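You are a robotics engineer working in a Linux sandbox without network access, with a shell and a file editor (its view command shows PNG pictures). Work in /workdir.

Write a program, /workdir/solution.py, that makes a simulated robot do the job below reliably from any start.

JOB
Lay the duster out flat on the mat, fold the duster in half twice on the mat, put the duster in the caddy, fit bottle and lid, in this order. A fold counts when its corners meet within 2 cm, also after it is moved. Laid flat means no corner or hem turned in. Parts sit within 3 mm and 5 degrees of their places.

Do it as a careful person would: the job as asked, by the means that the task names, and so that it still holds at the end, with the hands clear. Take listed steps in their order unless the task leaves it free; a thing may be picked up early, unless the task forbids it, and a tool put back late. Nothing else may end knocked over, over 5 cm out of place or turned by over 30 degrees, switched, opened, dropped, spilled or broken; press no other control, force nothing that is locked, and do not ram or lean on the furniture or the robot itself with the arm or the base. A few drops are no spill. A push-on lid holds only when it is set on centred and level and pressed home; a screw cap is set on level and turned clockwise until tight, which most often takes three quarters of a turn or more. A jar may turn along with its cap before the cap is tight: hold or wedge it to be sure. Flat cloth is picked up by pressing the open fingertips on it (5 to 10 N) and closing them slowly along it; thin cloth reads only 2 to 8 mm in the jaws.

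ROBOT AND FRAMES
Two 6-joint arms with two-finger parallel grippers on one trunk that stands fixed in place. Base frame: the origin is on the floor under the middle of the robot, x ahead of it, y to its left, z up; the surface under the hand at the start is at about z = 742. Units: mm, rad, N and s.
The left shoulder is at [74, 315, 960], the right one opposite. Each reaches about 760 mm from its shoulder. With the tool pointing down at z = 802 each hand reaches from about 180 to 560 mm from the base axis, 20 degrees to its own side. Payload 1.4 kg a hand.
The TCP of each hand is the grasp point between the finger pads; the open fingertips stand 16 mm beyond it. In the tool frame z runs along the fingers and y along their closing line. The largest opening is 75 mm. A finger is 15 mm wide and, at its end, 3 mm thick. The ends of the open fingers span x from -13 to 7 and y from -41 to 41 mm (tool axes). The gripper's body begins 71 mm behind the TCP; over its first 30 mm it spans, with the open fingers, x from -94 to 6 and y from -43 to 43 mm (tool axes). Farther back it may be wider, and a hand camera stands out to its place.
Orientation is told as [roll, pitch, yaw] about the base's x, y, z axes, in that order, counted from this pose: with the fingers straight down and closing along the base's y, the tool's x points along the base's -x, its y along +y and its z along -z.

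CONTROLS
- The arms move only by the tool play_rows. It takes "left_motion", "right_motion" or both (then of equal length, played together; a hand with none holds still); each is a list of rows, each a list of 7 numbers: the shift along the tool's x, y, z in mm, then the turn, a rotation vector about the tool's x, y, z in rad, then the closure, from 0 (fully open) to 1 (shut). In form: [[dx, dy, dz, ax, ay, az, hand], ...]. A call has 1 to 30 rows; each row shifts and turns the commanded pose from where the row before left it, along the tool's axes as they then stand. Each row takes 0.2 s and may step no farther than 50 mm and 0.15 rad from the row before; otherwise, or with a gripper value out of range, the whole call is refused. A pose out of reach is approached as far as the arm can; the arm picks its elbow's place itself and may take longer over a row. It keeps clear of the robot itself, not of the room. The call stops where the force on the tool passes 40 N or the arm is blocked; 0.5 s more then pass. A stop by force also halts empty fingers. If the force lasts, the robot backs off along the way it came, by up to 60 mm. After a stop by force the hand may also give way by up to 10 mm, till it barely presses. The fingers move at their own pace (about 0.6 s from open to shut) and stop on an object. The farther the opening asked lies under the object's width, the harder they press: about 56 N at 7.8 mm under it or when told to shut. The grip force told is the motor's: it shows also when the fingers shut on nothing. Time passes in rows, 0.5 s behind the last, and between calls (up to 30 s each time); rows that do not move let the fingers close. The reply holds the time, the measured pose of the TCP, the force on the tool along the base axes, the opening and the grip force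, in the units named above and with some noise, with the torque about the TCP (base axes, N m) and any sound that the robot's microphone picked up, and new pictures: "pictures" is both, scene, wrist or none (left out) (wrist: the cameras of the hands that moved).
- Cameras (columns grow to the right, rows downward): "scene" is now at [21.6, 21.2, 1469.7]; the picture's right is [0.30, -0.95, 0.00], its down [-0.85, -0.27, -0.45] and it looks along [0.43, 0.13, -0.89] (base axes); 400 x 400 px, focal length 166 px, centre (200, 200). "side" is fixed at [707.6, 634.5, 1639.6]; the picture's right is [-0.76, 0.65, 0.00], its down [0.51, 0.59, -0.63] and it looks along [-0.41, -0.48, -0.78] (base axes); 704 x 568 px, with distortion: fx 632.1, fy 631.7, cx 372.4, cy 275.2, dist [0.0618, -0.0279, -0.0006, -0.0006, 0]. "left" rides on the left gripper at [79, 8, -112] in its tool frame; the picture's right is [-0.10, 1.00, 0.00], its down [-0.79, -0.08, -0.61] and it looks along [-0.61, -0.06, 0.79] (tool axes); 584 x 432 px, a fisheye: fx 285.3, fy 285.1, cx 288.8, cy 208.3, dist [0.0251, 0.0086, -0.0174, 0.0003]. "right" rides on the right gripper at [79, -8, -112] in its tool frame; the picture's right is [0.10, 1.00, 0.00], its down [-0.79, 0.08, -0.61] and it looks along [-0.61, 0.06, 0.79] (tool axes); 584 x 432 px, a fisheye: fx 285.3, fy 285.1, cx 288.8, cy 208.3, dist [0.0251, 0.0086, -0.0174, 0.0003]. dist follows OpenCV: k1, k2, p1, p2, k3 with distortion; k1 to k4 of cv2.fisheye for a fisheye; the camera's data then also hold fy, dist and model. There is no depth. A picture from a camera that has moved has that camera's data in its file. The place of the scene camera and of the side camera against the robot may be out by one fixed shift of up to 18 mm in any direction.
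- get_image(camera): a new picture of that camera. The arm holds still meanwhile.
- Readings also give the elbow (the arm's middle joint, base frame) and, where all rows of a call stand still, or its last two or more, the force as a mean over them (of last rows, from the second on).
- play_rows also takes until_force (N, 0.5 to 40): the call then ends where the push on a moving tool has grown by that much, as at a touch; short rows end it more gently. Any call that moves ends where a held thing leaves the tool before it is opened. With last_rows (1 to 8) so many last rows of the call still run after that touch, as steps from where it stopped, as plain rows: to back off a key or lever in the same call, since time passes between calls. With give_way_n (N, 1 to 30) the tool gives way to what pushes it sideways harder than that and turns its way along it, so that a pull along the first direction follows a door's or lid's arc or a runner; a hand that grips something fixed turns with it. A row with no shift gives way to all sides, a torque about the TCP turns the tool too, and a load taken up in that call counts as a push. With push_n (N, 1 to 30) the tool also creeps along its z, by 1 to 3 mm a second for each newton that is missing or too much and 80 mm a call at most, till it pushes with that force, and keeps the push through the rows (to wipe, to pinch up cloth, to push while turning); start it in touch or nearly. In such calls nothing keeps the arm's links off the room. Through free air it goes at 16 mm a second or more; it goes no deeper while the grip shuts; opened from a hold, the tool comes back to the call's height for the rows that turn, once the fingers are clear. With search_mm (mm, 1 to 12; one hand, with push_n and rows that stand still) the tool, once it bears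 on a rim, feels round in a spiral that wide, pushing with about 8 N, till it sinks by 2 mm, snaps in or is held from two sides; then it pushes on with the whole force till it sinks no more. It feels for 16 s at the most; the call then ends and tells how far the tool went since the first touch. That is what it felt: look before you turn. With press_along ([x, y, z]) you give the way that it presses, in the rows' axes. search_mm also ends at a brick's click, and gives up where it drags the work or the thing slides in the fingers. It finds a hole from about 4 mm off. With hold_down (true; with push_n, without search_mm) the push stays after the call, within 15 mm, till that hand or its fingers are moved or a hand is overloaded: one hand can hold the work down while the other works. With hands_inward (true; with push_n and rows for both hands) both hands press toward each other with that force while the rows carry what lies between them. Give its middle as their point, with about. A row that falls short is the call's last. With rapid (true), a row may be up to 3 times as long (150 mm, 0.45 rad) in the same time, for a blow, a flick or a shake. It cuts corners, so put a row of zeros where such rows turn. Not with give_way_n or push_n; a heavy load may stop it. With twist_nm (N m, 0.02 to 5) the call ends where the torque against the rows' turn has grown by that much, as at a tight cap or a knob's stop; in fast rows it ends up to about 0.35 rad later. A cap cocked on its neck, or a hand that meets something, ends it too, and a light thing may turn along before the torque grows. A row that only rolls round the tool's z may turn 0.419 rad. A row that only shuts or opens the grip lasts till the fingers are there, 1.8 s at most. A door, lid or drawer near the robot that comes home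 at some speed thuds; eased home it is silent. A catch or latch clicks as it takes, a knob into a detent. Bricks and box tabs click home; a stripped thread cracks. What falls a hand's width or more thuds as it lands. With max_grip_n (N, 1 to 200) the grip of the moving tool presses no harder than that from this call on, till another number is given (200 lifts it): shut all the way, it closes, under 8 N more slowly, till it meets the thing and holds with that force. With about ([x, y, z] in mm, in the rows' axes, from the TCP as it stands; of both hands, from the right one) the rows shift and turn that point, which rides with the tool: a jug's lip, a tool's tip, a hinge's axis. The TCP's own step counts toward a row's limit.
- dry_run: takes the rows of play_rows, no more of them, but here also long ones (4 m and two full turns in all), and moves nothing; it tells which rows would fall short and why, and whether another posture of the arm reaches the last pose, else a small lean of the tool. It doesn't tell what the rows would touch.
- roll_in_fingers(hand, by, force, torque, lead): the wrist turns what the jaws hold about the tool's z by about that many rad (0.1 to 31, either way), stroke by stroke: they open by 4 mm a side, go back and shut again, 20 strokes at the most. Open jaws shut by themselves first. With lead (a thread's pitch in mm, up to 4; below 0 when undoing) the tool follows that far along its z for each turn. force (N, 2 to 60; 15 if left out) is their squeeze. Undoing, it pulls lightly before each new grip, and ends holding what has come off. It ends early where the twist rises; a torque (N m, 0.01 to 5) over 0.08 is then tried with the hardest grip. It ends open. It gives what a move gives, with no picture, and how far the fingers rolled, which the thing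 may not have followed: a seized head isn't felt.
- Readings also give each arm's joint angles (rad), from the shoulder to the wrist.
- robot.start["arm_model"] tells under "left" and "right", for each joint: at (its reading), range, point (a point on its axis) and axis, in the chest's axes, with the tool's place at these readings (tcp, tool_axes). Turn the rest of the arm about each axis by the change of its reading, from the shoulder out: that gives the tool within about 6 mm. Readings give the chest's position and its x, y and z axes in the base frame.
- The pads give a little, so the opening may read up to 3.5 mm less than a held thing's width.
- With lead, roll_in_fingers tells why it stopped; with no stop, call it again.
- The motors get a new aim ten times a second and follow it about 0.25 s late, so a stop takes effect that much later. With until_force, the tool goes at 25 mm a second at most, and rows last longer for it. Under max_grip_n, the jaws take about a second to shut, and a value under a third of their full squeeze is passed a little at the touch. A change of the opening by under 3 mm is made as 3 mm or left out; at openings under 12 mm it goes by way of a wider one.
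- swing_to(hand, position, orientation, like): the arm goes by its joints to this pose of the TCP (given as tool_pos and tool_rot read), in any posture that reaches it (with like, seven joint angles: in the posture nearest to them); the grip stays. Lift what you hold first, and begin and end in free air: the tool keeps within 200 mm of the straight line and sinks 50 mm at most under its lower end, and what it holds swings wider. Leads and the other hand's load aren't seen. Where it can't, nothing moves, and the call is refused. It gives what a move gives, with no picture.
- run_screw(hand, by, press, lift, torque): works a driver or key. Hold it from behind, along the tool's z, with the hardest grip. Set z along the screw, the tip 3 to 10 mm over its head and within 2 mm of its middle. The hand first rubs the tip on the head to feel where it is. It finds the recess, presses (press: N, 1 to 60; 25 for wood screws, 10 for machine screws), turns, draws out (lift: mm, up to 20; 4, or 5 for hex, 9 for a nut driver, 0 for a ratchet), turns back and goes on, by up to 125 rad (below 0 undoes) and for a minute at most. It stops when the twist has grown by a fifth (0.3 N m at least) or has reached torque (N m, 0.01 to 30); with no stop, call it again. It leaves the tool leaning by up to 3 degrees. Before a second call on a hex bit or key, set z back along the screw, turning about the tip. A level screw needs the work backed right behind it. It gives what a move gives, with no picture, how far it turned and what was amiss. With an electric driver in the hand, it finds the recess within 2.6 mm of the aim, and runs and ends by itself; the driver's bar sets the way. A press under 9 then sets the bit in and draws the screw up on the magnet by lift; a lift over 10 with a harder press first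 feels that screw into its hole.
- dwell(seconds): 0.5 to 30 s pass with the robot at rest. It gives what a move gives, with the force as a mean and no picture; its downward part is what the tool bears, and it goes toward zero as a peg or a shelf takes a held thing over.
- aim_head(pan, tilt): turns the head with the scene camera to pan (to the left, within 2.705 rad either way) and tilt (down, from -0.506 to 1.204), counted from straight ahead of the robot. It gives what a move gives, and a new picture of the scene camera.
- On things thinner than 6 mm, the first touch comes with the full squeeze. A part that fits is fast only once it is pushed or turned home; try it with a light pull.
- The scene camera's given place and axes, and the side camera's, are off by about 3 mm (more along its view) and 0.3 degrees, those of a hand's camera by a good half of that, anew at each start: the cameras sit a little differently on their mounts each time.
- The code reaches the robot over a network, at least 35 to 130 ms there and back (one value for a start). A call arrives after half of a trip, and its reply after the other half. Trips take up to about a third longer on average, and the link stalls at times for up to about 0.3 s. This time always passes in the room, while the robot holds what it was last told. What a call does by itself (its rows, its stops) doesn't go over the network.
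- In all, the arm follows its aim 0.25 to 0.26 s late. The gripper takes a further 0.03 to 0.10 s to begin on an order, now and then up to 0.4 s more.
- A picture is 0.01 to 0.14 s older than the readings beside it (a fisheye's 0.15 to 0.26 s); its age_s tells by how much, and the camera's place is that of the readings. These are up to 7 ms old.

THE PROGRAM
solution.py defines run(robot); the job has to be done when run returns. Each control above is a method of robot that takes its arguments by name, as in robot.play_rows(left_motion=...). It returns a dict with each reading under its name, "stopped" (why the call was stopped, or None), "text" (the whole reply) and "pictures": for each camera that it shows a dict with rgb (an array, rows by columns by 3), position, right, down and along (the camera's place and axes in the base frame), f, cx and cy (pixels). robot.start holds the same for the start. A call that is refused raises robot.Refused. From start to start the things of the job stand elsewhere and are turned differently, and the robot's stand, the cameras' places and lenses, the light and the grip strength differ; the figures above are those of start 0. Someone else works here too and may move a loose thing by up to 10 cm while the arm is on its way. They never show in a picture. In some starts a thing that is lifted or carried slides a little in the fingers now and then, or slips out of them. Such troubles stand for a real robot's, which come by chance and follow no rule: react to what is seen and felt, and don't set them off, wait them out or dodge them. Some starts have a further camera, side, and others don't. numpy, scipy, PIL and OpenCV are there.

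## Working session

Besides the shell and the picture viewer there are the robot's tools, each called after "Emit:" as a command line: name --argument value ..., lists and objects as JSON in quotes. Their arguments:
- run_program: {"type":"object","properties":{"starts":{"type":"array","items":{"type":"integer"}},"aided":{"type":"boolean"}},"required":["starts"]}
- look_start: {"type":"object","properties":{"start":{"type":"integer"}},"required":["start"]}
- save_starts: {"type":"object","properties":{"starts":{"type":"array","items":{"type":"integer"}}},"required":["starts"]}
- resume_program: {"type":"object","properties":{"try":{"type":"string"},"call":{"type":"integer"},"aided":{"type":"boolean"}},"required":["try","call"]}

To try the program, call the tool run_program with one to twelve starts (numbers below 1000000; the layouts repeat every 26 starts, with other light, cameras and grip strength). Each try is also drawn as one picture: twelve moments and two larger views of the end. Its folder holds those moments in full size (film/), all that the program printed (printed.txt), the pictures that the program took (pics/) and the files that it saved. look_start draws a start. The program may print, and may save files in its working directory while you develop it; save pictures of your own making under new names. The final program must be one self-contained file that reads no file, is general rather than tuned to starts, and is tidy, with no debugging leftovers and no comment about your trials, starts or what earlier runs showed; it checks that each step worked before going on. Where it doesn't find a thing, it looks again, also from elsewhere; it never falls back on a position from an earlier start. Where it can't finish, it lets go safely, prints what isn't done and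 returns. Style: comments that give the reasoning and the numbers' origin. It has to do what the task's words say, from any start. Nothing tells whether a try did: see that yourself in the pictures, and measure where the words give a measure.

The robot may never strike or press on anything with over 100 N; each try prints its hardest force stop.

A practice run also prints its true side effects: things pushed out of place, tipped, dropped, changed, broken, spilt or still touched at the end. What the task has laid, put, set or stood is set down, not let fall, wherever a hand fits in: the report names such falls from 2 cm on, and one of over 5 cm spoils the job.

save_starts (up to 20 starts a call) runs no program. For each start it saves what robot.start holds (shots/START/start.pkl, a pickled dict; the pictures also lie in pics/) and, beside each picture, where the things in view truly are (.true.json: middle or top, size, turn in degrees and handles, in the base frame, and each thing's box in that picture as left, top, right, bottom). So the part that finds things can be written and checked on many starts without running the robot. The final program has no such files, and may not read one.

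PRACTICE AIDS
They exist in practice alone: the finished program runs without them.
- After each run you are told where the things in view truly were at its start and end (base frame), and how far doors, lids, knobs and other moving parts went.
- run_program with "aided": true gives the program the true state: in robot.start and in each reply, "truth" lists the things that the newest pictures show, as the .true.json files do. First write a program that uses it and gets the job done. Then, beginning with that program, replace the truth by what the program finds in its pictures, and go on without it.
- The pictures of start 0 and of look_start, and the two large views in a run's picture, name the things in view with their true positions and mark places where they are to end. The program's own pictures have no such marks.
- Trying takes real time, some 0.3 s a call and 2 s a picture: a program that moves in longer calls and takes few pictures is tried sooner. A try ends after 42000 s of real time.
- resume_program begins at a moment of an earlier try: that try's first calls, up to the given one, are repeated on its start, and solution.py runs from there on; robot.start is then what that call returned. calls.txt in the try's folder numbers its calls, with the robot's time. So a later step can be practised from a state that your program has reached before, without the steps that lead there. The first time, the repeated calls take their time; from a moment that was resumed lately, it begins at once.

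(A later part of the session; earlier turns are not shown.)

```bash
cd /workdir; cat src/p08_opening.py
```

```text
# ----------------------------------------------------------------------------
# Opening the duster out
# ----------------------------------------------------------------------------

def work_square(rig):
    """Where the duster is laid out: well on the mat, and as near both arms as that allows."""
    return Square(rig.floor.nearest((410, 0), DUSTER / 2 + 22), rig.floor.yaw, DUSTER / 2)


def shake(rig, hands):
    """Flaps the hanging duster to and fro; folds that only friction keeps fall open."""
    beats = [(-35, 70), (35, 0), (-35, 70), (35, 0), (-35, 70), (0, 0)]
    rig.follow([poses_of(rig.shifted(hands, at(ahead * rig.floor.axes[0], up))) for ahead, up in np.repeat(beats, 2, axis=0)],
               still=4, rapid=True)


def draw_out(rig, hand):
    """Lifts the duster by one hand and trails it across the mat, ending low and still holding it."""
    floor, stance = rig.floor, rig.arms[hand].stance
    near, wide = max(floor.local(np.array([310.0, 0.0]))[0], -150), SIDE[hand] * (floor.half[1] - 30)
    start, end, middle = floor.place((near + 150, -wide)), floor.place((near, wide)), work_square(rig).centre
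    park(rig, [OTHER[hand]])

    def over(place, height, yaw, most=1.8, pitch=0.0):
        return {hand: Stance(at(place, MAT_Z + height), wrist_yaw(hand, place, yaw, most), pitch)}

    # It is lifted over the middle of the mat, where a slip does no harm. Its diagonal is 417 mm.
    rig.line((over((stance.tips[:2] + middle) / 2, max(200, stance.tips[2] - MAT_Z), stance.yaw), 35), (over(middle, 425, stance.yaw, 0.8), 40))
    if hand in holding(rig):
        shake(rig, [hand])
        back = heading(start - end)
        rig.line((over(start, 425, back, 0.3), 40), still=1)
        # At the end the hand leans away from the duster, to make room for the other.
        rig.line((over(start + 100 * unit(end - start), 385, back, 0.5), 30), (over(end, 70, back, 1.0, 0.6), 30))


class Spreading(TwoHands):
    """The way in which both hands, from these stances, lift the duster, stretch it and lay it down.

    `overhang` tells how far the held hem is beyond each hand's jaws."""

    TOP = DUSTER + 20

    def __init__(self, rig, stances, body, grips=None):
        super().__init__(stances)
        self.rig, self.floor = rig, rig.floor
        self.twist = wrap(self.floor.yaw + np.pi / 2 - self.line)
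        # The held hem is drawn away from the robot or toward it, whichever keeps the same
        # face up: turning the duster over would twist the corners in the jaws.
        self.way = 1 if cross2(along(self.line), body - self.middle) > -25 else -1
        self.overhang = dict.fromkeys(SIDE, 20.0)
        if grips:
            out = -self.way * left_of(unit((grips["left"].spot.tip - grips["right"].spot.tip)[:2]))
            self.overhang = {hand: np.clip(grip.overhang(out), 10, 62) for hand, grip in grips.items()}
        beyond = np.mean([*self.overhang.values()])
        # Along the mat: the duster ends 22 mm inside its edge, or where the hands can still stand upright.
        # A run of 400 mm drags the free hem 100 mm, as far as the arms' reach and the leaflet allow.
        origin = self.floor.local(np.zeros(2))[0]
        edge = self.floor.half[0] - 22
        self.end = self.way * np.clip(self.way * (origin + 395) + 130, DUSTER - edge - beyond, edge - beyond)
        self.start = np.clip(self.end - 400 * self.way, origin + 200, min(self.floor.half[0] + 15, origin + 720))
        self.hang = np.clip(self.start, origin + 300, origin + 480)
        self.length = DUSTER - beyond

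    def over(self, middle, height, twist, width):
        """Hands that are near each other lean apart."""
        inward = -0.6 * ramp(width, 280, 170) * along(self.line + twist)
        return {hand: stance.swung(SIDE[hand] * inward) for hand, stance in super().over(middle, height, twist, width).items()}

    def hold_at(self, ahead, height, width):
        """The hold so far along the mat; a wide one moves toward the mat's middle."""
        play = max(self.floor.half[1] - 30 - max(width, DUSTER) / 2, 0)
        middle = self.floor.place((ahead, np.clip(self.floor.local(np.zeros(2))[1], -play, play)))
        return self.over(middle, height, self.twist, width)

    def lift(self):
        width = max(self.width - 12, min(self.width, 220), 160)
        top = self.hold_at(self.hang, self.TOP, width)
        centre = (top["left"].tips + top["right"].tips)[:2] / 2
        return [(self.over(self.middle + (centre - self.middle) * share, height, share * self.twist, width), 35)
                for share, height in ((0.1, 120), (0.4, 220), (0.8, 290))] + [(top, 35)]

    def landing(self, width):
        """The stances at the end, and how far the hands must turn against the duster to have them."""
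        ends, cost = self.hold_at(self.end, 3, width), 0.0
        for hand, stance in ends.items():
            stance = stance.moved(at(self.way * (DUSTER - self.length - self.overhang[hand]) * self.floor.axes[0], 0))
            found = stances_at(self.rig, hand, stance.tips, [stance.yaw], [stance.pitch] if width < 220 else PITCHES)
            ends[hand] = found[0][1] if found else stance
            cost += abs(wrap(ends[hand].yaw - bearing(hand, stance.tips)) - self.yaw(hand, stance.tips, self.twist)) + (not found)
        if self.rig.stance_gap(ends) < 0:
            return self.hold_at(self.end, 5, width), cost + 1
        return ends, cost

    def is_clear(self):
        return all(self.rig.stance_gap(stances) > -8 for stances in straight(self.stances, self.lift()))

    def stretch(self):
        """Parts the hands until the soft arms stay behind their command, and tells the width.

        While it is less than a hem's, they pull harder: a fold may be all that holds."""
        arms = self.rig.arms
        width = norm(arms["left"].stance.tips - arms["right"].stance.tips)
        while width < DUSTER * np.sqrt(2) and len(holding(self.rig)) == 2:
            width += 22
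            self.rig.line((self.hold_at(self.hang, self.TOP, width), 12), still=1)
            reached = norm(arms["left"].tips() - arms["right"].tips())
            if width - reached > (13 if reached > 245 else 32):
                return max(reached - (4 if reached > 245 else 10), 150)
        return width

    def run(self):
        """Ends on the mat, still holding, and tells how wide the hold is."""
        rig, way = self.rig, self.way
        rig.line(*self.lift())
        width = self.stretch()
        if len(holding(rig)) < 2:
            return 0
        ends, cost = self.landing(width)
        back, out = at(-way * self.floor.axes[0], 0), at(self.floor.axes[1], 0)
        flap = max(DUSTER - self.length - 21, 20)    # what hangs over in front, beyond the top of the pinched loop
        say('lay way', way, 'start', float(self.start), 'end', float(self.end), 'twist', self.twist, 'width', width, 'overhang', np.array([*self.overhang.values()]), 'cost', float(cost)) #DEV

        def near_end(behind, height, inward=0.0):
            return {hand: s.moved(behind * back + height * UP - inward * SIDE[hand] * out) for hand, s in ends.items()}

        # The free hem meets the mat while the hands move on, so it trails instead of curling under.
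        # For the same reason the hands back up as the held hem comes down.
        rig.line((self.hold_at(self.start, self.length + 20, width), 30),
                 (self.hold_at(self.start + 120 * way, self.length - 45, width), 26),
                 (near_end(0, flap + 22), 30), (near_end(0, flap - 6), 10), (near_end(0.8 * flap, 2, 2), 6))
        return width


def best_pair(rig, duster, least, pinched):
    """Grips for both hands on what is most likely one hem, or None if no pair is worth `least`.

    Once the duster lies fairly open, only a hem of full length has both its corners free. The
    corners that were `pinched` last are better left to hang and trail, which smooths them."""
    pairs, fairly_open = [], ramp(duster.spread, 0.55, 0.7)
    for i, a in enumerate(duster.corners[:5]):
        for b in duster.corners[i + 1:9]:
            length = norm(a.tip - b.tip)
            worth = a.quality * (0.35 + 0.65 * ramp(b.quality, 0, 0.8))
            worth *= 0.3 + 0.7 * ramp(duster.bulge(a.tip, b.tip), 30, 12)
            worth *= 0.15 + 0.85 * ramp(length, 170 + 65 * fairly_open, 265 + 18 * fairly_open) * ramp(length, 330, 307)
            worth *= (1 - 0.15 * fairly_open) ** sum(norm(c.tip[:2] - place[:2]) < 75 for c in (a, b) for place in pinched)
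            if worth > least and 200 < length < 370:
                pairs += [(worth, a, b), (worth, b, a)]
    best = least, None
    for worth, left, right in sorted(pairs, key=lambda p: -p[0]):
        if worth <= best[0] or left.tip[1] < right.tip[1] - 110:
            continue
        choices = [{"left": a, "right": b} for a in spot_grips(rig, "left", left, toward=(right.tip - left.tip)[:2])[:7]
                   for b in spot_grips(rig, "right", right, toward=(left.tip - right.tip)[:2])[:7]]
        for grips in sorted(choices, key=lambda grips: grips["left"].cost + grips["right"].cost)[:18]:
            spreading = Spreading(rig, {hand: grip.shut() for hand, grip in grips.items()}, duster.centre, grips)
            value = worth * np.exp(-0.1 * (grips["left"].cost + grips["right"].cost) - 0.06 * abs(spreading.twist))
            if value > best[0]:
                value *= np.exp(-0.25 * spreading.landing(260)[1])
            if value > best[0] and grips_gap(rig, grips) > 0 and spreading.is_clear():
                best = value, grips
    say('pair', best[0], least) #DEV
    return best[1]


def best_first_grip(rig, duster, hem):
    """One hand's grip on the likeliest corner, or on its longer hem; the hand on the mat's side trails it out more easily."""
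    best = 0.0, None
    for corner in duster.corners[:6]:
        longer = int(np.argmax(corner.runs))
        spot = corner.hem_spot(longer, min(corner.runs[longer] - 25, 110)) if hem and corner.runs[longer] > 75 else corner
        for hand in SIDE:
            for grip in spot_grips(rig, hand, spot)[:1]:
                value = corner.quality * np.exp(-0.25 * grip.cost + SIDE[hand] * (rig.mat.centre[1] - 40) / 500)
                best = max(best, (value, {hand: grip}), key=lambda b: b[0])
    return best[1]


def best_second_grip(rig, hand, duster, trailed):
    """The free hand's grip on the duster that the other holds: the held corner's neighbour, if that shows.

    Once it has been `trailed` out, the opposite corner is at its far end. That gives two stacked triangles,
    and so brings out the neighbours. If the duster is still a lump, its far end will do, as the stretch opens it."""
    held, best = rig.arms[OTHER[hand]].stance, (0.0, None)
    end = duster.border[np.argmax(np.linalg.norm(duster.border - held.tips[:2], axis=1))]
    spots = [(0.1 if trailed else 0.03, Spot(end, unit(end - held.tips[:2]), duster.eye))]
    for corner in duster.corners[:8]:
        length = norm(corner.tip - held.tips)
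        if length > 335:
            spots.append((0.3 + corner.quality if trailed else 0.1 * corner.quality, corner))
        elif length > 130:
            neighbour = ramp(length, 215, 245) * ramp(length, 305, 280)
            spots.append((corner.quality * (0.2 + 0.4 * ramp(length, 130, 205) + 1.6 * neighbour), corner))
    for worth, spot in sorted(spots, key=lambda s: -s[0]):
        for grip in spot_grips(rig, hand, spot)[:8] if worth > best[0] else []:
            spreading = Spreading(rig, {hand: grip.shut(), OTHER[hand]: held}, duster.centre)
            if grips_gap(rig, {hand: grip}) > 0 and spreading.is_clear():
                best = max(best, (worth * np.exp(-0.15 * grip.cost), {hand: grip}), key=lambda b: b[0])
                break
    say('second', best[0], [(round(float(w), 2), int(norm(s.tip - held.tips))) for w, s in spots]) #DEV
    return best[1]


def fetch(rig):
    """Finds the duster in the caddy or anywhere on the table, and trails it back onto the mat."""
    def finder(view, place):
        try:
            duster = Duster([view], place.centre, 230)
        except Failed:
            return None
        return duster if rig.mat.local(duster.centre)[0] < MAT_HALF else None   # the leaflet shows a duster too

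    duster = search(rig, "duster", finder, [Square(rig.caddy.centre, 0, 150)] + table_places(rig, -1))
    others = [box for name, (box, _) in rig.room.items() if name not in ("caddy", "lid")]
    contour = duster.border.astype(np.float32)

    def worth(place):
        """Well inside its outline, and clear of the caddy's walls and the other things."""
        clear = min(abs(rig.caddy.outside(place)), *(box.distance(place) for box in others))
        return min(cv2.pointPolygonTest(contour, place, True), 30) + min(clear, 55) - 0.02 * norm(place - duster.centre)

    place = np.array(max(product(*np.linspace(contour.min(0), contour.max(0), 21).T), key=worth), float)
    hand = "left" if place[1] > 0 else "right"
    park(rig, [OTHER[hand]])
    grip = Grip(None, Stance(at(place, MAT_Z + 3), bearing(hand, place)), 44, np.zeros(2), 0)
    if pinch(rig, {hand: grip}):
        rig.line(({hand: rig.arms[hand].stance.raised_to(MAT_Z + 380)}, 30))
        draw_out(rig, hand)
        set_down(rig)


def spread_once(rig, duster, stuck, pinched):
    """One round of opening the duster out. Every round tends to free more of its hem and corners."""
    best = duster.corners[0].quality if duster.corners else 0
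    least = max(best * (0.2 - 0.17 * ramp(duster.spread, 0.4, 0.8)), 0.02)
    grips = None if stuck else best_pair(rig, duster, least, pinched)
    if grips is None:
        grips = best_first_grip(rig, duster, hem=stuck % 2 == 0 and stuck > 0)
        if grips is None:
            raise Failed("no corner of the duster is in reach")
        park(rig, [hand for hand in SIDE if hand not in grips])
    trailed = len(take_hold(rig, grips)) == 1
    if trailed:
        draw_out(rig, holding(rig)[0])
    for last in (False, False, True):
        if len(holding(rig)) == 1:
            free, grips = OTHER[holding(rig)[0]], None
            duster = survey(rig, [free], Square(work_square(rig).place((-20, 30 * SIDE[free])), 0, 150), 380)
            second, trailed = duster and best_second_grip(rig, free, duster, trailed), False
            if second:
                take_hold(rig, second)
        if len(holding(rig)) < 2:
            break
        width = Spreading(rig, {hand: arm.stance for hand, arm in rig.arms.items()}, duster.centre, grips).run()
        if len(holding(rig)) < 2:
            break
        if last or width < DUSTER - 8:
            let_go(rig, SIDE)
            break
        # Held wider than a hem, it lies as two stacked triangles, and their tip is next to both held corners.
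        free = min(SIDE, key=lambda hand: getattr(rig.arms[hand].grip.spot, "quality", 0) - (rig.arms[hand].width > 2.9))
        say('diagonal', width, 'free', free) #DEV
        let_go(rig, [free])
        rig.line(({OTHER[free]: rig.arms[OTHER[free]].stance.moved(15 * UP).swung(-0.3 * SIDE[OTHER[free]] * rig.floor.axes[1])}, 10))
    # With one hand left on it, it is trailed out and set down rather than dropped.
    for hand in holding(rig):
        if rig.arms[hand].stance.tips[2] > MAT_Z + 100:
            draw_out(rig, hand)
    set_down(rig)


class Hem:
    """One of the four sides of a duster that lies roughly square, between its outline's farthest points."""

    def __init__(self, duster, tips, corners):
        a, b, c, d = tips
        self.ends, self.way, self.lack = (a, b), unit(b - a), DUSTER - norm(b - a)
        self.out, self.bulge = -left_of(self.way), duster.bulge(a, b)
        self.slack = DUSTER - (norm(c - b) + norm(a - d)) / 2   # what the duster lacks behind this hem
        self.flaw, self.cut = max(self.lack, self.bulge), 0.0
        # A tip may keep a slight curl however it is pressed. Where the hems' lines meet is then the better measure.
        if duster.spread > 0.955:
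            line = Square(corners[:2].mean(0), heading(corners[1] - corners[0]), (norm(corners[1] - corners[0]) / 2, 60))
            points = np.abs(line.local(duster.border))
            self.flaw = max(DUSTER - 2 * line.half[0], points[np.all(points < line.half - (25, 0), axis=1), 1].max())
            self.cut = max(np.linalg.norm(duster.border - corner, axis=1).min() for corner in corners[:2])


def hems_of(duster, mat):
    box = duster.rectangle(mat.axes[0])
    return [Hem(duster, *(np.roll(points, -index, axis=0) for points in (duster.tips(box), duster.quad(box)))) for index in range(4)]


def iron(rig, hem, outward):
    """Shut fingertips press on both corners of a hem, drag it outward and then pull it taut.

    That draws out ridges and pleats, and makes none of its own, as a pinch would. They then dab
    their way out over the corners, which flattens a tip that curls up.
    Where a corner is out of reach, that hand takes a point of the hem further in."""
    outward, lack = np.clip(rig.floor.room(hem.ends, hem.out) - 16, 0, outward), np.clip(hem.lack, 0, 70)
    # It is also drawn sideways if an end is off the mat, or would be once it is taut.
    rooms = [rig.floor.room(hem.ends, apart) - 12 - lack / 2 for apart in (-hem.way, hem.way)]
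    aside = (np.clip(-rooms[0], 0, max(rooms[1], 0)) - np.clip(-rooms[1], 0, max(rooms[0], 0))) * hem.way
    for insets in sorted(product((11, 55, 100), repeat=2), key=sum)[:6]:
        strokes = [Stroke(at(end - inset * apart - 11 * hem.out, MAT_Z + 2),
                          [outward * hem.out + aside + 5 * apart, 6 * hem.out + (14 + lack / 2) * apart], [7.5 * (hem.out + apart)] * 2)
                   for end, apart, inset in zip(hem.ends, (-hem.way, hem.way), insets)]
        plan = plan_strokes(rig, SIDE, strokes)
        if plan:
            say('IRON', *hem.ends, 'lack', hem.lack, 'bulge', hem.bulge, 'slack', float(hem.slack), 'outward', float(outward), 'aside', aside, 'insets', insets) #DEV
            make_strokes(rig, plan, 4, 0.6)
            return True
    say('IRON', *hem.ends, 'lack', hem.lack, 'cost inf') #DEV
    return False


class Opener:
    """Chooses the next step toward a flat duster, and remembers what has been tried."""

    def __init__(self, rig):
        self.rig = rig
        self.before, self.ironed_from, self.stuck = 0.0, 0.0, 0   # its spread before the last lift and the last ironing
        self.pinched, self.ironed = [], []     # where the hands last held it; the ways it has been ironed since

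    def hems_to_iron(self, duster):
        """The hem that was held comes first, as the slack lies there; then the worst of the others.

        Each corner is ironed once at least. A hem is ironed twice only where little is left to do."""
        hems = hems_of(duster, self.rig.mat)
        if duster.spread < 0.8 or max(max(hem.lack, 1.5 * hem.bulge) for hem in hems) > 95 or len(self.ironed) >= 4 + 2 * (duster.spread > 0.93):
            return
        if self.ironed and duster.spread < min(self.ironed_from + 0.015, 0.91):    # what is left are turned-in parts, which only lifting frees
            return
        for hem in hems:
            hem.done = sum(hem.out @ way > 0.7 for way in self.ironed)
            hem.held = bool(self.pinched) and hem.out @ unit(np.mean(self.pinched, axis=0)[:2] - duster.centre) > 0.7
            hem.off = 8 - self.rig.floor.room(duster.border, -hem.out)
        for index, hem in enumerate(hems):
            hem.fresh = (not hem.done) * ((not hems[index - 1].done) + (not hems[index - 3].done))   # corners not yet ironed
            if hem.held and not hem.done:
                yield hem, max(hem.slack + 12, hem.off + 10, 15)
        for hem in sorted(hems, key=lambda hem: 15 * hem.done - 1.5 * hem.flaw - 4 * hem.fresh):
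            flawed = hem.flaw > 7 or hem.cut > 13 or hem.off > 4 or self.rig.mat.outside(np.array(hem.ends)).max() > -3
            if (flawed and hem.done <= (duster.spread > 0.93)) or hem.fresh == max(1, *(other.fresh for other in hems)):
                yield hem, max(hem.bulge + 8, hem.off + 10)

    def is_done(self, duster):
        """The least that can turn in is 21 mm of the weave: that cuts 15 mm off a corner, or 20 off a side.

        Less than that are ripples. Those are ironed out too, as long as that promises to help."""
        hems, mat = hems_of(duster, self.rig.mat), self.rig.mat
        say('flat?', 'flaw', np.array([h.flaw for h in hems]), 'cut', np.array([h.cut for h in hems]), 'out', float(mat.outside(duster.border).max()), 'yaw', heading(hems[0].way)) #DEV
        return (not duster.unseen and duster.spread > 0.962 and mat.outside(duster.border).max() < 2
                and all(max(hem.flaw, hem.cut) < 13 for hem in hems) and not any(self.hems_to_iron(duster)))

    def step(self, duster):
        for hem, outward in self.hems_to_iron(duster):
            self.ironed.append(hem.out)
            self.ironed_from = 0.0
            if iron(self.rig, hem, outward):
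                self.ironed_from = duster.spread
                return
        if self.is_done(duster):    # what was left to iron is out of reach
            return
        # A round that opened nothing would only repeat itself: two layers were pinched as one.
        failed = duster.spread < min(self.before + 0.03, 0.62) or (abs(duster.spread - self.before) < 0.004 and duster.spread < 0.9)
        self.stuck, self.before, self.ironed = self.stuck + failed, 0.0 if failed else duster.spread, []
        spread_once(self.rig, duster, self.stuck * failed, self.pinched)
        self.pinched = [arm.tips() for arm in self.rig.arms.values()]
```

```bash
cd /workdir; cat src/p11_main.py; cat t105.py; cat t106.py
```

```text
# ----------------------------------------------------------------------------
# The job
# ----------------------------------------------------------------------------

def get_ready(rig):
    for last in (False, False, True):
        try:
            calibrate(rig)
            return take_stock(rig)
        except Failed as failure:
            if last:
                raise
            print("while getting ready:", failure)


def close_caddy(rig):
    """The lid passes close by the bottle, so that is looked at once more."""
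    fit_part(rig, Lid)
    if not any(is_fitted(rig, Bottle) for _ in range(3)):
        fit_part(rig, Bottle)


def run(robot):
    rig = Rig(robot)
    steps = [("find the things", get_ready),
             ("lay the duster flat, fold it twice and put it in the caddy", stow_duster),
             ("fit the bottle", lambda rig: fit_part(rig, Bottle)),
             ("fit the lid", close_caddy)]
    for index, (_, step) in enumerate(steps):
        try:
            step(rig)
        except (Failed, robot.Refused) as failure:
            print("Stopped: %s. Not done: %s." % (failure, "; ".join(name for name, _ in steps[index:])))
            return retreat(rig)
    park(rig, SIDE)
    print("The job is done.")
import sys,pickle,os
from t102 import *
def box_frame(v,box,n=148):
    g=np.arange(-n,n+1.,2); P=box.place(np.stack(np.meshgrid(g,g,indexing='ij'),-1).reshape(-1,2))
    uv=v.project(np.c_[P,np.full(len(P),CLOTH_Z)]).reshape(len(g),len(g),2).astype(np.float32)
    m=lambda im:cv2.remap(im.astype(np.float32),uv,None,cv2.INTER_LINEAR)
    return np.log(m(v.smooth[...,:2].sum(2))+10), m(v.yellowness())>0.11, m(v.smooth.max(2))
if __name__=='__main__':
    D=[]
    for vs in flats(['047','050','051','052','053'],0.88):
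        C=vs[0].C; d=C[2]-C[0]
        try: du=Duster([cover(v) for v in vs],vs[0].mat.centre)
        except Failed: continue
        box=du.rectangle(np.array([1.,0]))
        D.append((vs[0].name,vs[0].spread,int(d[0]*d[1]>0),box.yaw,[box_frame(v,box) for v in vs]))
    pickle.dump(D,open('/tmp/box.pkl','wb')); print(len(D))
import pickle,numpy as np,cv2
from scipy import ndimage
from scipy.stats import rankdata
D=[d for d in pickle.load(open('/tmp/box.pkl','rb')) if abs(d[3])<0.5]
def kern(s,sig,along,order):
    g=np.arange(-32,33.);X,Y=np.meshgrid(g,g,indexing='ij'); a=(X+s*Y)/2**.5*2; c=(X-s*Y)/2**.5*2
    k=np.exp(-a**2/2/along**2-c**2/2/sig**2)*(c/sig if order==1 else (c/sig)**2-1); return (k/np.abs(k).sum()).astype(np.float32)
def resp(L,y,sig,along,order,clip):
    ok=ndimage.binary_erosion(y,iterations=5).astype(np.float32)
    H=(L-cv2.GaussianBlur(L*ok,(0,0),6)/(cv2.GaussianBlur(ok,(0,0),6)+1e-6))*ok
    H=np.clip(H,-clip,clip)
    return [np.sqrt((cv2.filter2D(H,-1,kern(s,sig,along,order),borderType=cv2.BORDER_CONSTANT)**2).mean())*1e3 for s in (-1,1)]
def auc(x,p): r=rankdata(x); n0=(p==0).sum(); return (r[p==0].sum()-n0*(n0+1)/2)/n0/(p==1).sum()
if __name__=='__main__':
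  p=np.array([d[2] for d in D]); sp=np.array([d[1] for d in D]); print(len(D),(p==0).sum())
  for sig,along,order,clip in [(3,14,1,.06),(3,25,1,.06),(3,25,1,.025),(5,25,1,.06),(5,25,1,.025),(4,14,2,.06),(4,25,2,.06),(4,25,2,.025),(6,25,2,.04),(3,25,2,.04)]:
    E=np.array([np.mean([resp(L,y,sig,along,order,clip) for L,y,_ in d[4]],0) for d in D])
    print(sig,along,order,clip,*['%s: %.3f %.3f %.3f'%(n,auc(E[m,0],p[m]),auc(E[m,0]-E[m,1],p[m]),auc(E[m,0]/E[m,1],p[m])) for n,m in (('<.93',sp<.93),('.93-.97',(sp>=.93)&(sp<.975)),('>.97',sp>=.975))],sep='  ')
```

```bash
cd /workdir; cat src/p09_folding.py
```

```text
# ----------------------------------------------------------------------------
# Folding the duster and putting it away
#
# The first fold is draped: the duster is pinched on its middle line and lifted,
# so that its halves hang against each other, and is then laid down trailing.
# The strip that this gives would hang in flutes, so its end is laid over instead.
# ----------------------------------------------------------------------------

FOLD_BITE = 44.0
HANG = DUSTER / 2 - FOLD_BITE / 2       # what hangs below the jaws
SLANTS = [1.1, 1.27, 1.4]
STACK = 9.0                             # how thick the four layers are under a light finger


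class Drape(TwoHands):
    """The way in which both hands lift the duster by a fold and lay it down around `centre`.

    They turn it by about `slant`, so that the strip points away from the robot: only so can both get
    at its far end. It is drawn toward the side of the hand at that end, which then keeps its hold."""

    MOST = 2.4      # left to the last joint's end stop

    def __init__(self, rig, stances, centre, slant):
        super().__init__(stances)
        self.rig, self.centre, self.slant, self.far = rig, centre, slant, "left" if slant < 0 else "right"
        self.twist, self.way, across = wrap(slant + np.pi / 2 - self.line), -along(slant), along(slant + np.pi / 2)
        self.end = centre + (HANG - DUSTER / 4) * self.way
        self.strip = Square(centre, heading(self.way), (DUSTER / 4 - 2, DUSTER / 2))
        # The run is as long as the room allows; what it has beyond HANG drags the hems straight.
        for self.run in range(240, 150, -10):
            self.start = self.end - self.run * self.way
            hems = self.start + np.outer((1, -1), across) * (self.width / 2 + 20)
            if rig.floor.outside(hems).max() < 20 and hems[:, 0].min() > 235:
                break

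    def held(self, middle, height, share=1.0, swing=0.0):
        return {hand: Stance(s.tips, s.yaw, self.stances[hand].pitch, self.stances[hand].roll).swung(-swing * self.way).eased(hand)
                for hand, s in self.over(middle, height, share * self.twist, self.width + 2).items()}

    def lifting(self):
        return [(self.held(self.middle, height, 0), 16) for height in (90, HANG + 40)]

    def laying(self):
        """The hems are swept along the mat while little weight lies on them, so that no corner stays under."""
        sweep = ((22, HANG - 12), (max(self.run - 140, 45), HANG - 28))
        return ([(self.held(self.middle + share * (self.start - self.middle), HANG + 30, share), 24) for share in (0.33, 0.67, 1)]
                + [(self.held(self.start + onward * self.way, height), 20) for onward, height in sweep]
                + [(self.held(self.end - 35 * self.way, 26, 1, 0.3), 20), (self.held(self.end, 13, 1, 0.3), 12)])

    def cost(self):
        """Of turning the hands against the cloth, leaning them, coming near things, and a short run."""
        cost = (240 - self.run) / 100
        for stances in (self.held(self.start, HANG + 30), self.held(self.end + 30 * self.way, 13)):
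            leans = [stance.lean(hand) for hand, stance in stances.items()]
            if None in leans or min(body_gap(hand, inverse(hand, *s.leant(hand, lean))[0])
                                    for (hand, s), lean in zip(stances.items(), leans)) < 0:
                return np.inf
            cost += sum(leans) + max(-self.rig.stance_gap(stances), 0) / 10
            cost += sum(abs(wrap(s.yaw - self.stances[hand].yaw - self.twist)) for hand, s in stances.items())
        return cost

    def perform(self):
        rig = self.rig
        say('drape', self.centre, 'twist', self.twist, 'way', self.way * 100, 'run', self.run, 'width', self.width, 'cost', float(self.cost())) #DEV
        rig.line(*self.lifting(), still=2)
        dev_look(rig, [], 'draped') #DEV
        if len(holding(rig)) < 2:
            raise Failed("the duster slipped out of the jaws")
        rig.line(*self.laying(), still=1)
        rig.settle(SIDE, tries=1)
        dev_look(rig, SIDE, 'laid') #DEV
        self.release(OTHER[self.far])

    def release(self, hand):
        """The ridge that was in the jaws still stands; the rear finger tips it over forward."""
        rig = self.rig
        rig.grip({hand: 26}, still=1)
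        rig.line(*[(rig.shifted([hand], at(onward * self.way, up)), step) for onward, up, step in ((42, 0, 10), (44, 45, 20), (-30, 90, 30))])
        rig.arms[hand].grip = None


def folded(duster, way, folds):
    """The rectangle of a duster with so many neat folds, its first axis toward the last one; else None.

    The layers can't be told apart from above, but where two corners miss each other, the outline
    is longer by half as much, or no rectangle."""
    box = duster.rectangle(way)
    stray = box.outside(duster.border)
    excess = 2 * box.half - ((143, 293), (143, 143))[folds - 1]
    dev_fold(DEV['rig'], duster, box, stray) #DEV
    return box if excess.min() > -12 and excess.max() < 20 and -30 < stray.min() and stray.max() < 16 else None


def strain(rig, stances):
    """How awkward {hand: stance} is: leans and turned-back yaws in rad, and more where room is short."""
    cost, angles = 0.0, {}
    for hand, stance in stances.items():
        eased = stance.eased(hand)
        lean = eased.lean(hand)
        if lean is None:
            return np.inf
        angles[hand] = inverse(hand, *eased.leant(hand, lean))[0]
        room = rig.room_gap(hand, angles[hand])
        cost += lean + abs(wrap(eased.yaw - stance.yaw)) + max(14 - room, 0) / 25 + max(-room, 0) / 3
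    return cost + max(-rig.arms_gap(angles), 0) / 4


def easiest(rig, options):
    """Of options (cost, {hand: stance}, ...), the one of least cost and strain, as (both together, its index)."""
    best = np.inf, 0
    for index in np.argsort([option[0] for option in options]):
        cost, *steps = options[index]
        if cost >= best[0]:
            break
        for stances in steps:
            cost += strain(rig, stances) / len(steps) if cost < best[0] else 0
        best = min(best, (cost, index))
    return best


def standing_corner(view, guess, hem, down):
    """Where a picture shows the corner of an upright piece of cloth near this guess; None if it doesn't.

    Its edges run about along `hem` and `down` from it. The depth is taken from their plane."""
    uv = view.project([guess, guess + 10 * hem, guess + 10 * down])
    out, radius = -unit(unit(uv[1] - uv[0]) + unit(uv[2] - uv[0])), view.focal[0] * 42 / norm(guess - view.p)
    pixels = np.vstack([np.argwhere(part)[:, ::-1] for part in blobs(view.yellow(), 300)] + [uv[:1] - radius * out])
    pixels = pixels[np.linalg.norm(pixels - uv[0], axis=1) < radius + 1]
    tip = pixels[np.argmax(pixels @ out)] + out
    ray, normal = view.rot @ view.rays(tip)[0], np.cross(hem, down)
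    return view.p + ray * ((guess - view.p) @ normal) / (ray @ normal) if norm(tip - uv[0]) < radius - 3 else None


class Doubling:
    """The way in which the strip's far end is laid over onto its near end.

    A new pinch would take only the top layer. But the `first` hand still holds the closed edge, from
    which both layers hang alike, and lifts it over the diagonal. That stands both hems on edge,
    and the `second` hand takes them by their faces beside the open corner."""

    ASTRIDE, SLIDING = 64.0, 14.0   # the second hand's openings
    CATCH = 48.0, 25.0              # where it comes astride: from the corner, and over the hems
    HOLD = 22.0, 19.0               # where it shuts
    RISE = 14.0                     # by this the corner rises in between
    # The outer layer has the longer way round the fold, and ends behind the inner; and the grip draws both off the open edge.
    BEYOND = np.array([-10.0, -3.0])
    ARC = [(-0.35, 0.68), (0.05, 0.85), (0.45, 0.68), (0.78, 0.36), (1, 0)]     # a little inside the taut circle

    def __init__(self, rig, strip):
        self.rig, self.first = rig, "left" if strip.axes[0][1] > 0 else "right"
        self.second, (self.width, self.length) = OTHER[self.first], 2 * strip.half
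        self.across, self.way = strip.axes[0], -np.sign(strip.axes[1][0]) * strip.axes[1]
        self.origin = strip.centre - (self.length * self.way + self.width * self.across) / 2
        self.corner, self.end = self.place(7, 2, 17), self.place(self.length, 0, 0)
        self.diagonal, self.onward = unit(self.way + self.across), at(unit(self.way - self.across), 0)
        # The hems are then just taut and upright. Any higher, and the inner one would fall away from the outer.
        self.lifted = Stance(self.place(86, self.width - 83, 101), heading(-self.diagonal), 0.88)
        cost, stance, _ = self.astride(self.corner)
        hem = self.hem_from(self.corner)[0]
        self.hold = self.HOLD
        # The hems slope when they are gripped. Unless that hand then brings them level, the open edge sags in a flute.
        leans = [lean for lean in product((0.6, 0.75, 0.9), (0, 0.15, 0.3), (0.7, 0.55, 0.4, 0.25, 0.1)) if sum(lean[:2]) > 0.7]
        more, index = easiest(rig, [(np.abs(np.subtract(lean, (0.6, stance.pointing() @ hem, 0.7))) @ (0.3, 2, 0.6),
                                     self.carried(lean, 1, 0), self.carried(lean, *self.ARC[2])) for lean in leans])
        self.lean, self.cost = leans[index], cost + more

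    def place(self, onward, across, height):
        """Counted from the far end's open corner."""
        return at(self.origin + onward * self.way + across * self.across, MAT_Z + height)

    def for_second(self, options):
        cost, index = easiest(self.rig, [(cost, {self.first: self.lifted, self.second: stance}) for cost, stance in options])
        return cost, options[index][1]

    def watching(self):
        """The second hand looks at the face of the lifted end."""
        return self.for_second([(back / 200 + height / 100 - pitch, Stance(self.place(back, -back, height), heading(self.across - self.way), pitch))
                                for back, height, pitch in product((35, 55, 75), (65, 90), (0.55, 0.4, 0.25))])[1]

    def hem_from(self, corner):
        """The ways along the standing hems, and from them down into the cloth."""
        hem, diagonal = unit(self.lifted.tips - corner), at(self.diagonal, 0)
        return hem, unit(diagonal - hem * (hem @ diagonal))

    def astride(self, corner):
        """The second hand's stances about the hems and beside the risen corner, as (cost, the one, the other)."""
        (hem, down), options, back = self.hem_from(corner), [], np.sign(cross2(self.way, self.across))
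        rise = self.RISE * (self.onward + UP)
        places = corner + np.dot(self.CATCH, (hem, down)) - 5 * self.onward, corner + rise + np.dot(self.HOLD, (hem, down))
        for off, pitch, roll in product((0.2, 0.45, 0.7), (0.7, 0.55, 0.4), (0.15, 0.25)):
            stances = [Stance(tips, heading(self.diagonal) + back * off, pitch, back * roll).eased(self.second) for tips in places]
            # It must not turn while it slides, so it leans for the farther place from the start.
            lean, stance = max(((stance.lean(self.second) or 0, stance) for stance in stances), key=lambda pair: pair[0])
            rot = stance.leant(self.second, lean)[1]
            catch, hold = (stance_of(tips - rot @ (-3, 0, TIP), rot) for tips in places)
            cost = 1.5 * np.arccos(min(abs(rot[:, 1] @ self.onward), 1)) + 1.5 * abs(rot[:, 2] @ hem) + 3 * abs(rot[2, 1])
            options.append((cost, {self.first: self.lifted, self.second: catch}, {self.first: self.lifted.moved(rise), self.second: hold}))
        cost, index = easiest(self.rig, options)
        return cost, options[index][1][self.second], options[index][2]

    def carried(self, lean, onward, up):
        """Both hands at a point of the arc, which is told in radii from the new fold.

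        The roll in the first hand's jaws ends up pointing the other way, so that hand makes half a turn, as far as it can."""
        stances = {}
        for hand, (across, held), inward in zip((self.first, self.second), ((self.width - 17, 15), self.hold),
                                                (-lean[0] * self.across, lean[1] * self.across)):
            radius = self.length / 2 - held
            tips = self.end[:2] + np.dot((onward * radius - self.length / 2, across) + max(onward, 0) * self.BEYOND, (self.way, self.across))
            yaw = wrap(heading(inward if hand == self.first else self.across) - bearing(hand, tips)) - (hand == self.first) * SIDE[hand] * onward * np.pi / 2
            stance = Stance(at(tips, MAT_Z + 18 + up * (radius - 12)), bearing(hand, tips) + np.clip(yaw, -1.85, 1.85))
            stances[hand] = stance.swung(inward - (hand == self.second) * lean[2] * max(onward, 0) * self.way)
        return stances

    def take_hems(self):
        """The second hand finds the standing corner, and shuts on the hems beside it."""
        rig, arm = self.rig, self.rig.arms[self.second]
        rig.line(({self.second: self.watching()}, 25), still=3)
        corner = standing_corner(rig.look(self.second), self.corner, *self.hem_from(self.corner))
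        dev_at(self, 'lifted', [], corner) #DEV
        if corner is None:
            return False
        (hem, down), (cost, stance, risen) = self.hem_from(corner), self.astride(corner)
        if cost > 6:
            return False
        arm.grip, above = Grip(None, stance, self.ASTRIDE, np.zeros(2), cost), {self.second: stance.moved(-62 * down)}
        rig.line((above, 22), still=1)
        rig.line(({self.second: stance.moved(-24 * down)}, 14), ({self.second: stance}, 10), still=1)
        rig.settle([self.second], tries=2)
        dev_at(self, 'astride', [self.second], 'err', (arm.tips() - stance.tips).round().tolist(), 'cost', float(cost), 'level', float(arm.pose()[1][:, 2] @ hem), 'askew', float(np.arccos(abs(arm.pose()[1][:, 1] @ np.cross(hem, down)))), 'roll', float(arm.pose()[1][2, 1])) #DEV
        # Between the nearly shut jaws the layers can't fall apart, so the first hand can draw the corner up clear of the strip.
        rig.rub({self.second: 5 * self.onward}, {self.second: self.SLIDING}, 0, 5)
        dev_at(self, 'loose', []) #DEV
        rig.line((risen, 5), still=1)
        rig.settle(SIDE, tries=2)
        corner = corner + rig.arms[self.first].tips() - self.lifted.tips
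        self.hold = (arm.tips() - corner) @ hem, (arm.tips() - corner) @ down
        dev_at(self, 'slid', [self.second], np.array(self.hold)) #DEV
        rig.grip({self.second: 0})
        dev_at(self, 'shut', []) #DEV
        if self.second in holding(rig) and arm.width < 6:   # more than that is a wad
            return True
        rig.grip({self.second: self.ASTRIDE / 2})
        rig.line(({**above, self.first: self.lifted}, 14))
        rig.grip({self.second: self.ASTRIDE})
        arm.grip = None
        return False

    def perform(self):
        rig = self.rig
        say('doubling', self.first, 'cost', float(self.cost), 'lean', self.lean, 'origin', self.origin, 'way', self.way * 100) #DEV
        rig.arms[self.second].closure = 1 - self.ASTRIDE / OPENING
        rig.swing({self.second: self.watching()})
        dev_at(self, 'before', []) #DEV
        low = rig.arms[self.first].stance
        half_way = {self.first: Stance(self.place(45, self.width - 48, 60), heading(-self.across - 2 * self.way), 0.55)}
        rig.line((half_way, 14), ({self.first: self.lifted}, 14), still=1)
        rig.settle([self.first], tries=2)
        if not any(self.first in holding(rig) and self.take_hems() for _ in range(2)):
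            rig.line(({self.second: self.watching()}, 25))
            rig.line((half_way, 14), ({self.first: low}, 12))
            let_go(rig, [self.first], 10)
            raise Failed("the hand got no hold on both hems")
        legs = [(self.carried(self.lean, *point), 15) for point in self.ARC]
        rig.line(*legs[:2], still=3)
        if len(holding(rig)) < 2:
            raise Failed("the duster slipped out of the jaws")
        # The pinch has shifted the strip a little, so its near corner is looked for anew.
        corners = [c.tip for c in Sighting(rig.look(self.second), self.end, 80).corners
                   if c.out @ unit(self.way - self.across) > 0.75 and norm(c.tip - self.end) < 45]
        self.end = min(corners, key=lambda tip: norm(tip - self.end), default=self.end)
        dev_at(self, 'top', [], len(corners), self.end) #DEV
        rig.line(*[(self.carried(self.lean, *point), step) for point, step in zip(self.ARC[2:], (15, 12, 8))], still=1)
        rig.settle(SIDE, tries=2)
        dev_at(self, 'laid', [self.second]) #DEV
        # What stood in the jaws springs forward and flat as they make way.
        rig.grip(dict.fromkeys(SIDE, 26), still=1)
        rig.line((rig.shifted(SIDE, at(28 * self.way, 8)), 8), (rig.shifted(SIDE, at(24 * self.way, 90)), 25))
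        for arm in rig.arms.values():
            arm.grip = None


def fold_grips(rig, duster):
    """Grips on the middles of the side hems. Both hands face right, so that they can turn on with the duster.

    Jaws that are turned against a hem splay the two halves, and the lower one then tucks under. So the hands rather lean."""
    near_right, far_right, far_left, near_left = duster.quad(duster.rectangle(rig.floor.axes[0]))
    middles = {"left": (near_left + far_left) / 2, "right": (near_right + far_right) / 2}
    fold, grips = unit(middles["left"] - middles["right"]), {}
    for hand, side in SIDE.items():
        spot, choices = Spot(middles[hand], side * fold), []
        for skew in np.arange(-0.5, 0.51, 0.05):
            stance = stance_at(rig, hand, at(middles[hand] - (15 + 12 * abs(skew)) * spot.out, MAT_Z), heading(-fold) + skew)
            if stance:
                choices.append(Grip(spot, stance, FOLD_BITE, np.zeros(2), (skew / 0.1)**2 + (stance.pitch / 0.35)**2))
        if not choices:
            raise Failed("the duster's hems are out of reach")
        grips[hand] = min(choices, key=lambda grip: grip.cost)
    say('SKEW shear', float((far_left - near_left + far_right - near_right) @ fold / 2), 'skews', *[wrap(g.stance.yaw - heading(-fold)) for g in grips.values()], 'pitch', *[g.stance.pitch for g in grips.values()]) #DEV
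    return grips


def plan_drape(rig, grips):
    """The drape from these grips that leaves the second fold easy."""
    drapes, best = [], (np.inf, None)
    for slant in rig.floor.yaw + np.array(SLANTS):
        extent = DUSTER / 2 * np.abs(left_of(along(slant))) + DUSTER / 4 * np.abs(along(slant))
        wishes = product((415, 430, 445), (-110, -50, 0, 50, 110), (-5, 10))
        for centre in {tuple(rig.floor.nearest(wish, extent + margin).round()) for *wish, margin in wishes}:
            drape = Drape(rig, {hand: grip.stance for hand, grip in grips.items()}, np.array(centre), slant)
            drapes.append((drape.cost() + max(rig.floor.outside(drape.strip.corners()).max() + 10, 0) / 15, drape))
    for cost, drape in sorted(drapes, key=lambda pair: pair[0]):
        if cost + 2 < best[0]:    # no second fold comes cheaper than that
            best = min(best, (cost + Doubling(rig, drape.strip).cost, drape), key=lambda pair: pair[0])
    if best[1] is None:
        raise Failed("there is no room to fold the duster")
    say('plan', float(best[0]), [(h, g.stance.tips, round(g.stance.yaw, 2), round(g.stance.pitch, 1)) for h, g in grips.items()]) #DEV
    return best[1]


def fold_twice(rig, duster):
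    """Both hands fold the flat duster; gives the packet as it should now lie."""
    grips = fold_grips(rig, duster)
    plan = plan_drape(rig, grips)
    if len(pinch(rig, grips)) < 2:
        raise Failed("the hands got no hold on the duster's hems")
    drape = Drape(rig, {hand: arm.stance for hand, arm in rig.arms.items()}, plan.centre, plan.slant)
    drape.perform()
    views = look_at(rig, [OTHER[drape.far]], spread_over(drape.strip, MAT_Z), 320) + [rig.look(drape.far)]
    duster = Duster(views, drape.centre)
    duster.border = duster.border[np.linalg.norm(duster.border - rig.arms[drape.far].tips()[:2], axis=1) > 70]
    strip = folded(duster, drape.way, 1)
    save_state(rig, '1_%d' % DEV['calls']) #DEV
    if strip is None or drape.far not in holding(rig):
        drape.release(drape.far)
        raise Failed("the first fold is not neat")
    doubling = Doubling(rig, strip)
    doubling.perform()
    return Square(doubling.place(0.75 * doubling.length, doubling.width / 2, 0), heading(-doubling.way), DUSTER / 4)


def gather_edge(rig, packet):
    """The right hand takes the folded duster by its closed edge, while a left fingertip holds it down.

    One finger stands on the top layer, and the other is drawn to it along the mat, so that every layer rises between them."""
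    arm, out, bite, force = rig.arms["right"], -packet.axes[1], 72, 5
    edge = packet.place((0, -packet.half[1]))

    def stance(width):
        roll = np.arcsin(STACK / max(width, 24))
        return Stance(at(edge - (bite - 9) * out, MAT_Z) + width / 2 * at(np.cos(roll) * out, np.sin(roll)), packet.yaw, 0, roll)

    # The left one is so near that the lower layers, shoved under the standing finger, find no room to buckle.
    stops = {Stance(at(edge - reach * out, MAT_Z + 12), packet.yaw + off).swung(lean * out): abs(lean - 0.75) + 0.2 * abs(off) + reach / 12
             for reach, lean, off in product((84, 92, 100), (0.6, 0.75, 0.9, 1.05), (0, 0.5, -0.5, 1))}
    cost, index = easiest(rig, [(cost, *({"left": stop, "right": stance(width)} for width in (bite, 8))) for stop, cost in stops.items()])
    stop, spot = [*stops][index], Spot(edge, out, raised=True)
    say('backstop', float(cost), float((edge - stop.tips[:2]) @ out), stop.tips, stop.yaw, stop.pitch, stop.roll) #DEV
    rig.arms["left"].closure, arm.closure, arm.grip = 1.0, 1 - bite / OPENING, Grip(spot, stance(bite), bite, np.zeros(2), 0)
    rig.swing({"left": stop.moved(60 * UP), "right": stance(bite).moved(at(10 * out, 70))}, still=3)
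    if find_again(rig.look("right"), spot) is None:
        raise Failed("the duster is no longer where it was")
    rig.line(({"left": stop.moved(14 * UP), "right": stance(bite).moved(12 * UP)}, 20), still=1)
    rig.settle(SIDE, tries=2)
    rig.line(({"left": stop, "right": stance(bite)}, 7))
    rig.press(["left"], PRESS, still=0)
    commands = []
    for row, width in enumerate((bite, bite, bite, 65, 57, 50, 42, 33, 25, 16, 0, 0)):
        arm.stance, friction = stance(max(width, 8)), 0.7 * (width < bite)
        angles = arm.pushing(arm.stance.pose("right"), force * at(-friction * out, -1), (-3, -max(width, 8) / 2, TIP))
        commands.append((angles + (0, 0, 0, 0, 0, 0.002 * (row % 2)), 1 - width / OPENING))    # see Rig.rub
    rig.play({"right": commands}, still=2)
    dev_pk(rig, 'shut', ['right'], out) #DEV
    rise(rig, ["left"])
    if "right" not in holding(rig) or arm.width < 3:    # that would be the top layer alone
        let_go(rig, ["right"], 0)
        raise Failed("the hand got no hold on the folded duster")
    rig.line((rig.shifted(["right"], at(20 * out, 16)), 8))
    park(rig, ["left"])


def put_away(rig, packet):
    """Takes the folded duster by its closed edge, and trails it over the caddy's rim.

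    Held there, its layers can neither slide nor swing on each other. Hanging free
    it would droop and lose its shape, so its tail stays down all the way."""
    hand, caddy, out, way = "right", rig.caddy, -packet.axes[1], -rig.caddy.axes[1]
    dev_pk(rig, 'before', [], out) #DEV
    gather_edge(rig, packet)
    dev_pk(rig, 'held', [hand], out) #DEV
    # Its corners lag behind the turn, toward the robot.
    stance, middle = rig.arms[hand].stance, caddy.place((8, 0))
    start, entry, share = stance.tips[:2], middle - (RIM_HALF + 10) * way, np.linspace(0, 1, 13)[1:, None]
    pull = 0.25 * norm(entry - start)
    curve = (1 - share)**2 * (start + share * (2 * start + 3 * pull * out)) + share**2 * ((3 - 2 * share) * entry - 3 * (1 - share) * pull * way)
    tail, legs = start - 70 * out, []
    for place in [*curve, *np.linspace(entry, middle + 45 * way, 12)[1:]]:
        ahead = unit(place - tail)
        tail, past = place - 70 * ahead, (place - middle) @ way + RIM_HALF
        z = np.interp(past, (-130, -30, 35, 80, 107, 123), (765, 818, 818, 798, 772, 757))
        legs.append(({hand: Stance(at(place, z), wrist_yaw(hand, place, stance.yaw + wrap(heading(ahead) - heading(out))))}, 12))
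    rig.line(*legs[:12], still=1); dev_pk(rig, 'entry', [], way); legs = legs[12:] #DEV
    rig.line(*legs, still=1)
    dev_pk(rig, 'inside', [hand], way) #DEV
    if hand not in holding(rig):
        raise Failed("the duster slipped out of the jaws")
    # The bottom layer has been dragged behind; it now stays put while the others are pushed back over it.
    rig.line((rig.shifted([hand], at(-15 * way, 0)), 5), still=1)
    dev_pk(rig, 'back1', [], way) #DEV
    rig.line((rig.shifted([hand], at(-12 * way, 0)), 5), still=1)
    dev_pk(rig, 'back2', [], way) #DEV
    rig.rub({hand: at(6 * way, 2)}, {hand: 24}, 0, 3)
    rig.line((rig.shifted([hand], at(6 * way, 14)), 8), (rig.shifted([hand], 110 * UP), 30))
    rig.arms[hand].grip = None
    return way


def smooth_in_caddy(rig, duster):
    """A fingertip draws the loose corners a little toward the caddy's corner, which spreads the ridge that the jaws have left."""
    arm, caddy = rig.arms["right"], rig.caddy
    way = unit(caddy.axes[1] - caddy.axes[0])
    corner = duster.border[np.argmax(duster.border @ way)]
    start, shift = caddy.nearest(corner - 30 * way, 26), caddy.nearest(corner + 30 * caddy.axes[1], 14) - corner
    stance = Stance(at(start, FLOOR_Z + 11), wrist_yaw("right", start, heading(-way))).swung(0.15 * way)
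    say('SMOOTH', caddy.local(corner), caddy.local(corner + shift)) #DEV
    rig.swing({"right": stance.raised_to(RIM_Z + 50)})
    rig.line(({"right": stance.moved(14 * UP)}, 20), still=1)
    rig.settle(["right"], tries=1)
    rig.line(({"right": stance}, 10))
    rig.press(["right"], 5)
    rig.slide([{"right": shift}], 5, 0.3, exact=True)
    rise(rig, ["right"])


def look_into_caddy(rig):
    view = look_at(rig, ["right"], spread_over(rig.caddy, 770), 330)[0]
    return view, Duster([view], rig.caddy.centre, 200)


def lies_in_caddy(rig, way):
    """Still folded, and wholly below and within the rim, so that the lid will fit."""
    view, duster = look_into_caddy(rig)
    dev_pk(rig, 'free', [], way) #DEV
    smooth_in_caddy(rig, duster)
    view, duster = look_into_caddy(rig)
    at_rim = view.on_plane(view.project(np.c_[duster.border, np.full(len(duster.border), CLOTH_Z)]), RIM_Z)
    say('in caddy', float(rig.caddy.outside(at_rim).max())) #DEV
    dev_pk(rig, 'after', [], way) #DEV
    return folded(duster, way, 2) is not None and rig.caddy.outside(at_rim).max() < 2


def stow_duster(rig):
    """Opens, folds and stows the duster. Each step starts from a new look, and a fold that is not neat is undone."""
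    opener, work = Opener(rig), work_square(rig)
    packet, strayed, misses = None, False, 0
    packet = DEV.pop('resume', None) #DEV
    for _ in range(70):
        try:
            expected, packet = packet, None
            if expected:
                park(rig, ["left"])
                locate_caddy(rig)
            square = Square(expected.centre, expected.yaw, 100) if expected else Square(work.centre, work.yaw, work.half + 30)
            duster = None if strayed else survey(rig, SIDE, square, 320 if expected else 420)
            if duster is None or rig.mat.outside(duster.centre) > 0:
                strayed = False
                fetch(rig)
                continue
            packet = folded(duster, expected.axes[0], 2) if expected and misses < 3 else None
            misses = misses + 1 if packet else 0
            if not packet: dev_round(rig, duster) #DEV
            if expected and not packet and DEV.get('once'): raise TimeUp() #DEV
            if packet or opener.is_done(duster): save_state(rig, '%d_%d' % (2 * bool(packet), DEV['calls'])) #DEV
            if packet:
                way = put_away(rig, packet)
                if lies_in_caddy(rig, way):
                    return
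                if DEV.get('once'): raise TimeUp() #DEV
                packet, strayed = None, True
            elif opener.is_done(duster):
                opener = Opener(rig)
                packet = fold_twice(rig, duster)
            else:
                opener.step(duster)
        except Failed as failure:
            print("while handling the duster:", failure)
            say('FAILED', failure) #DEV
            if DEV.get('once'): raise TimeUp() #DEV
            retreat(rig)
    raise Failed("the duster is not folded and in the caddy")
```

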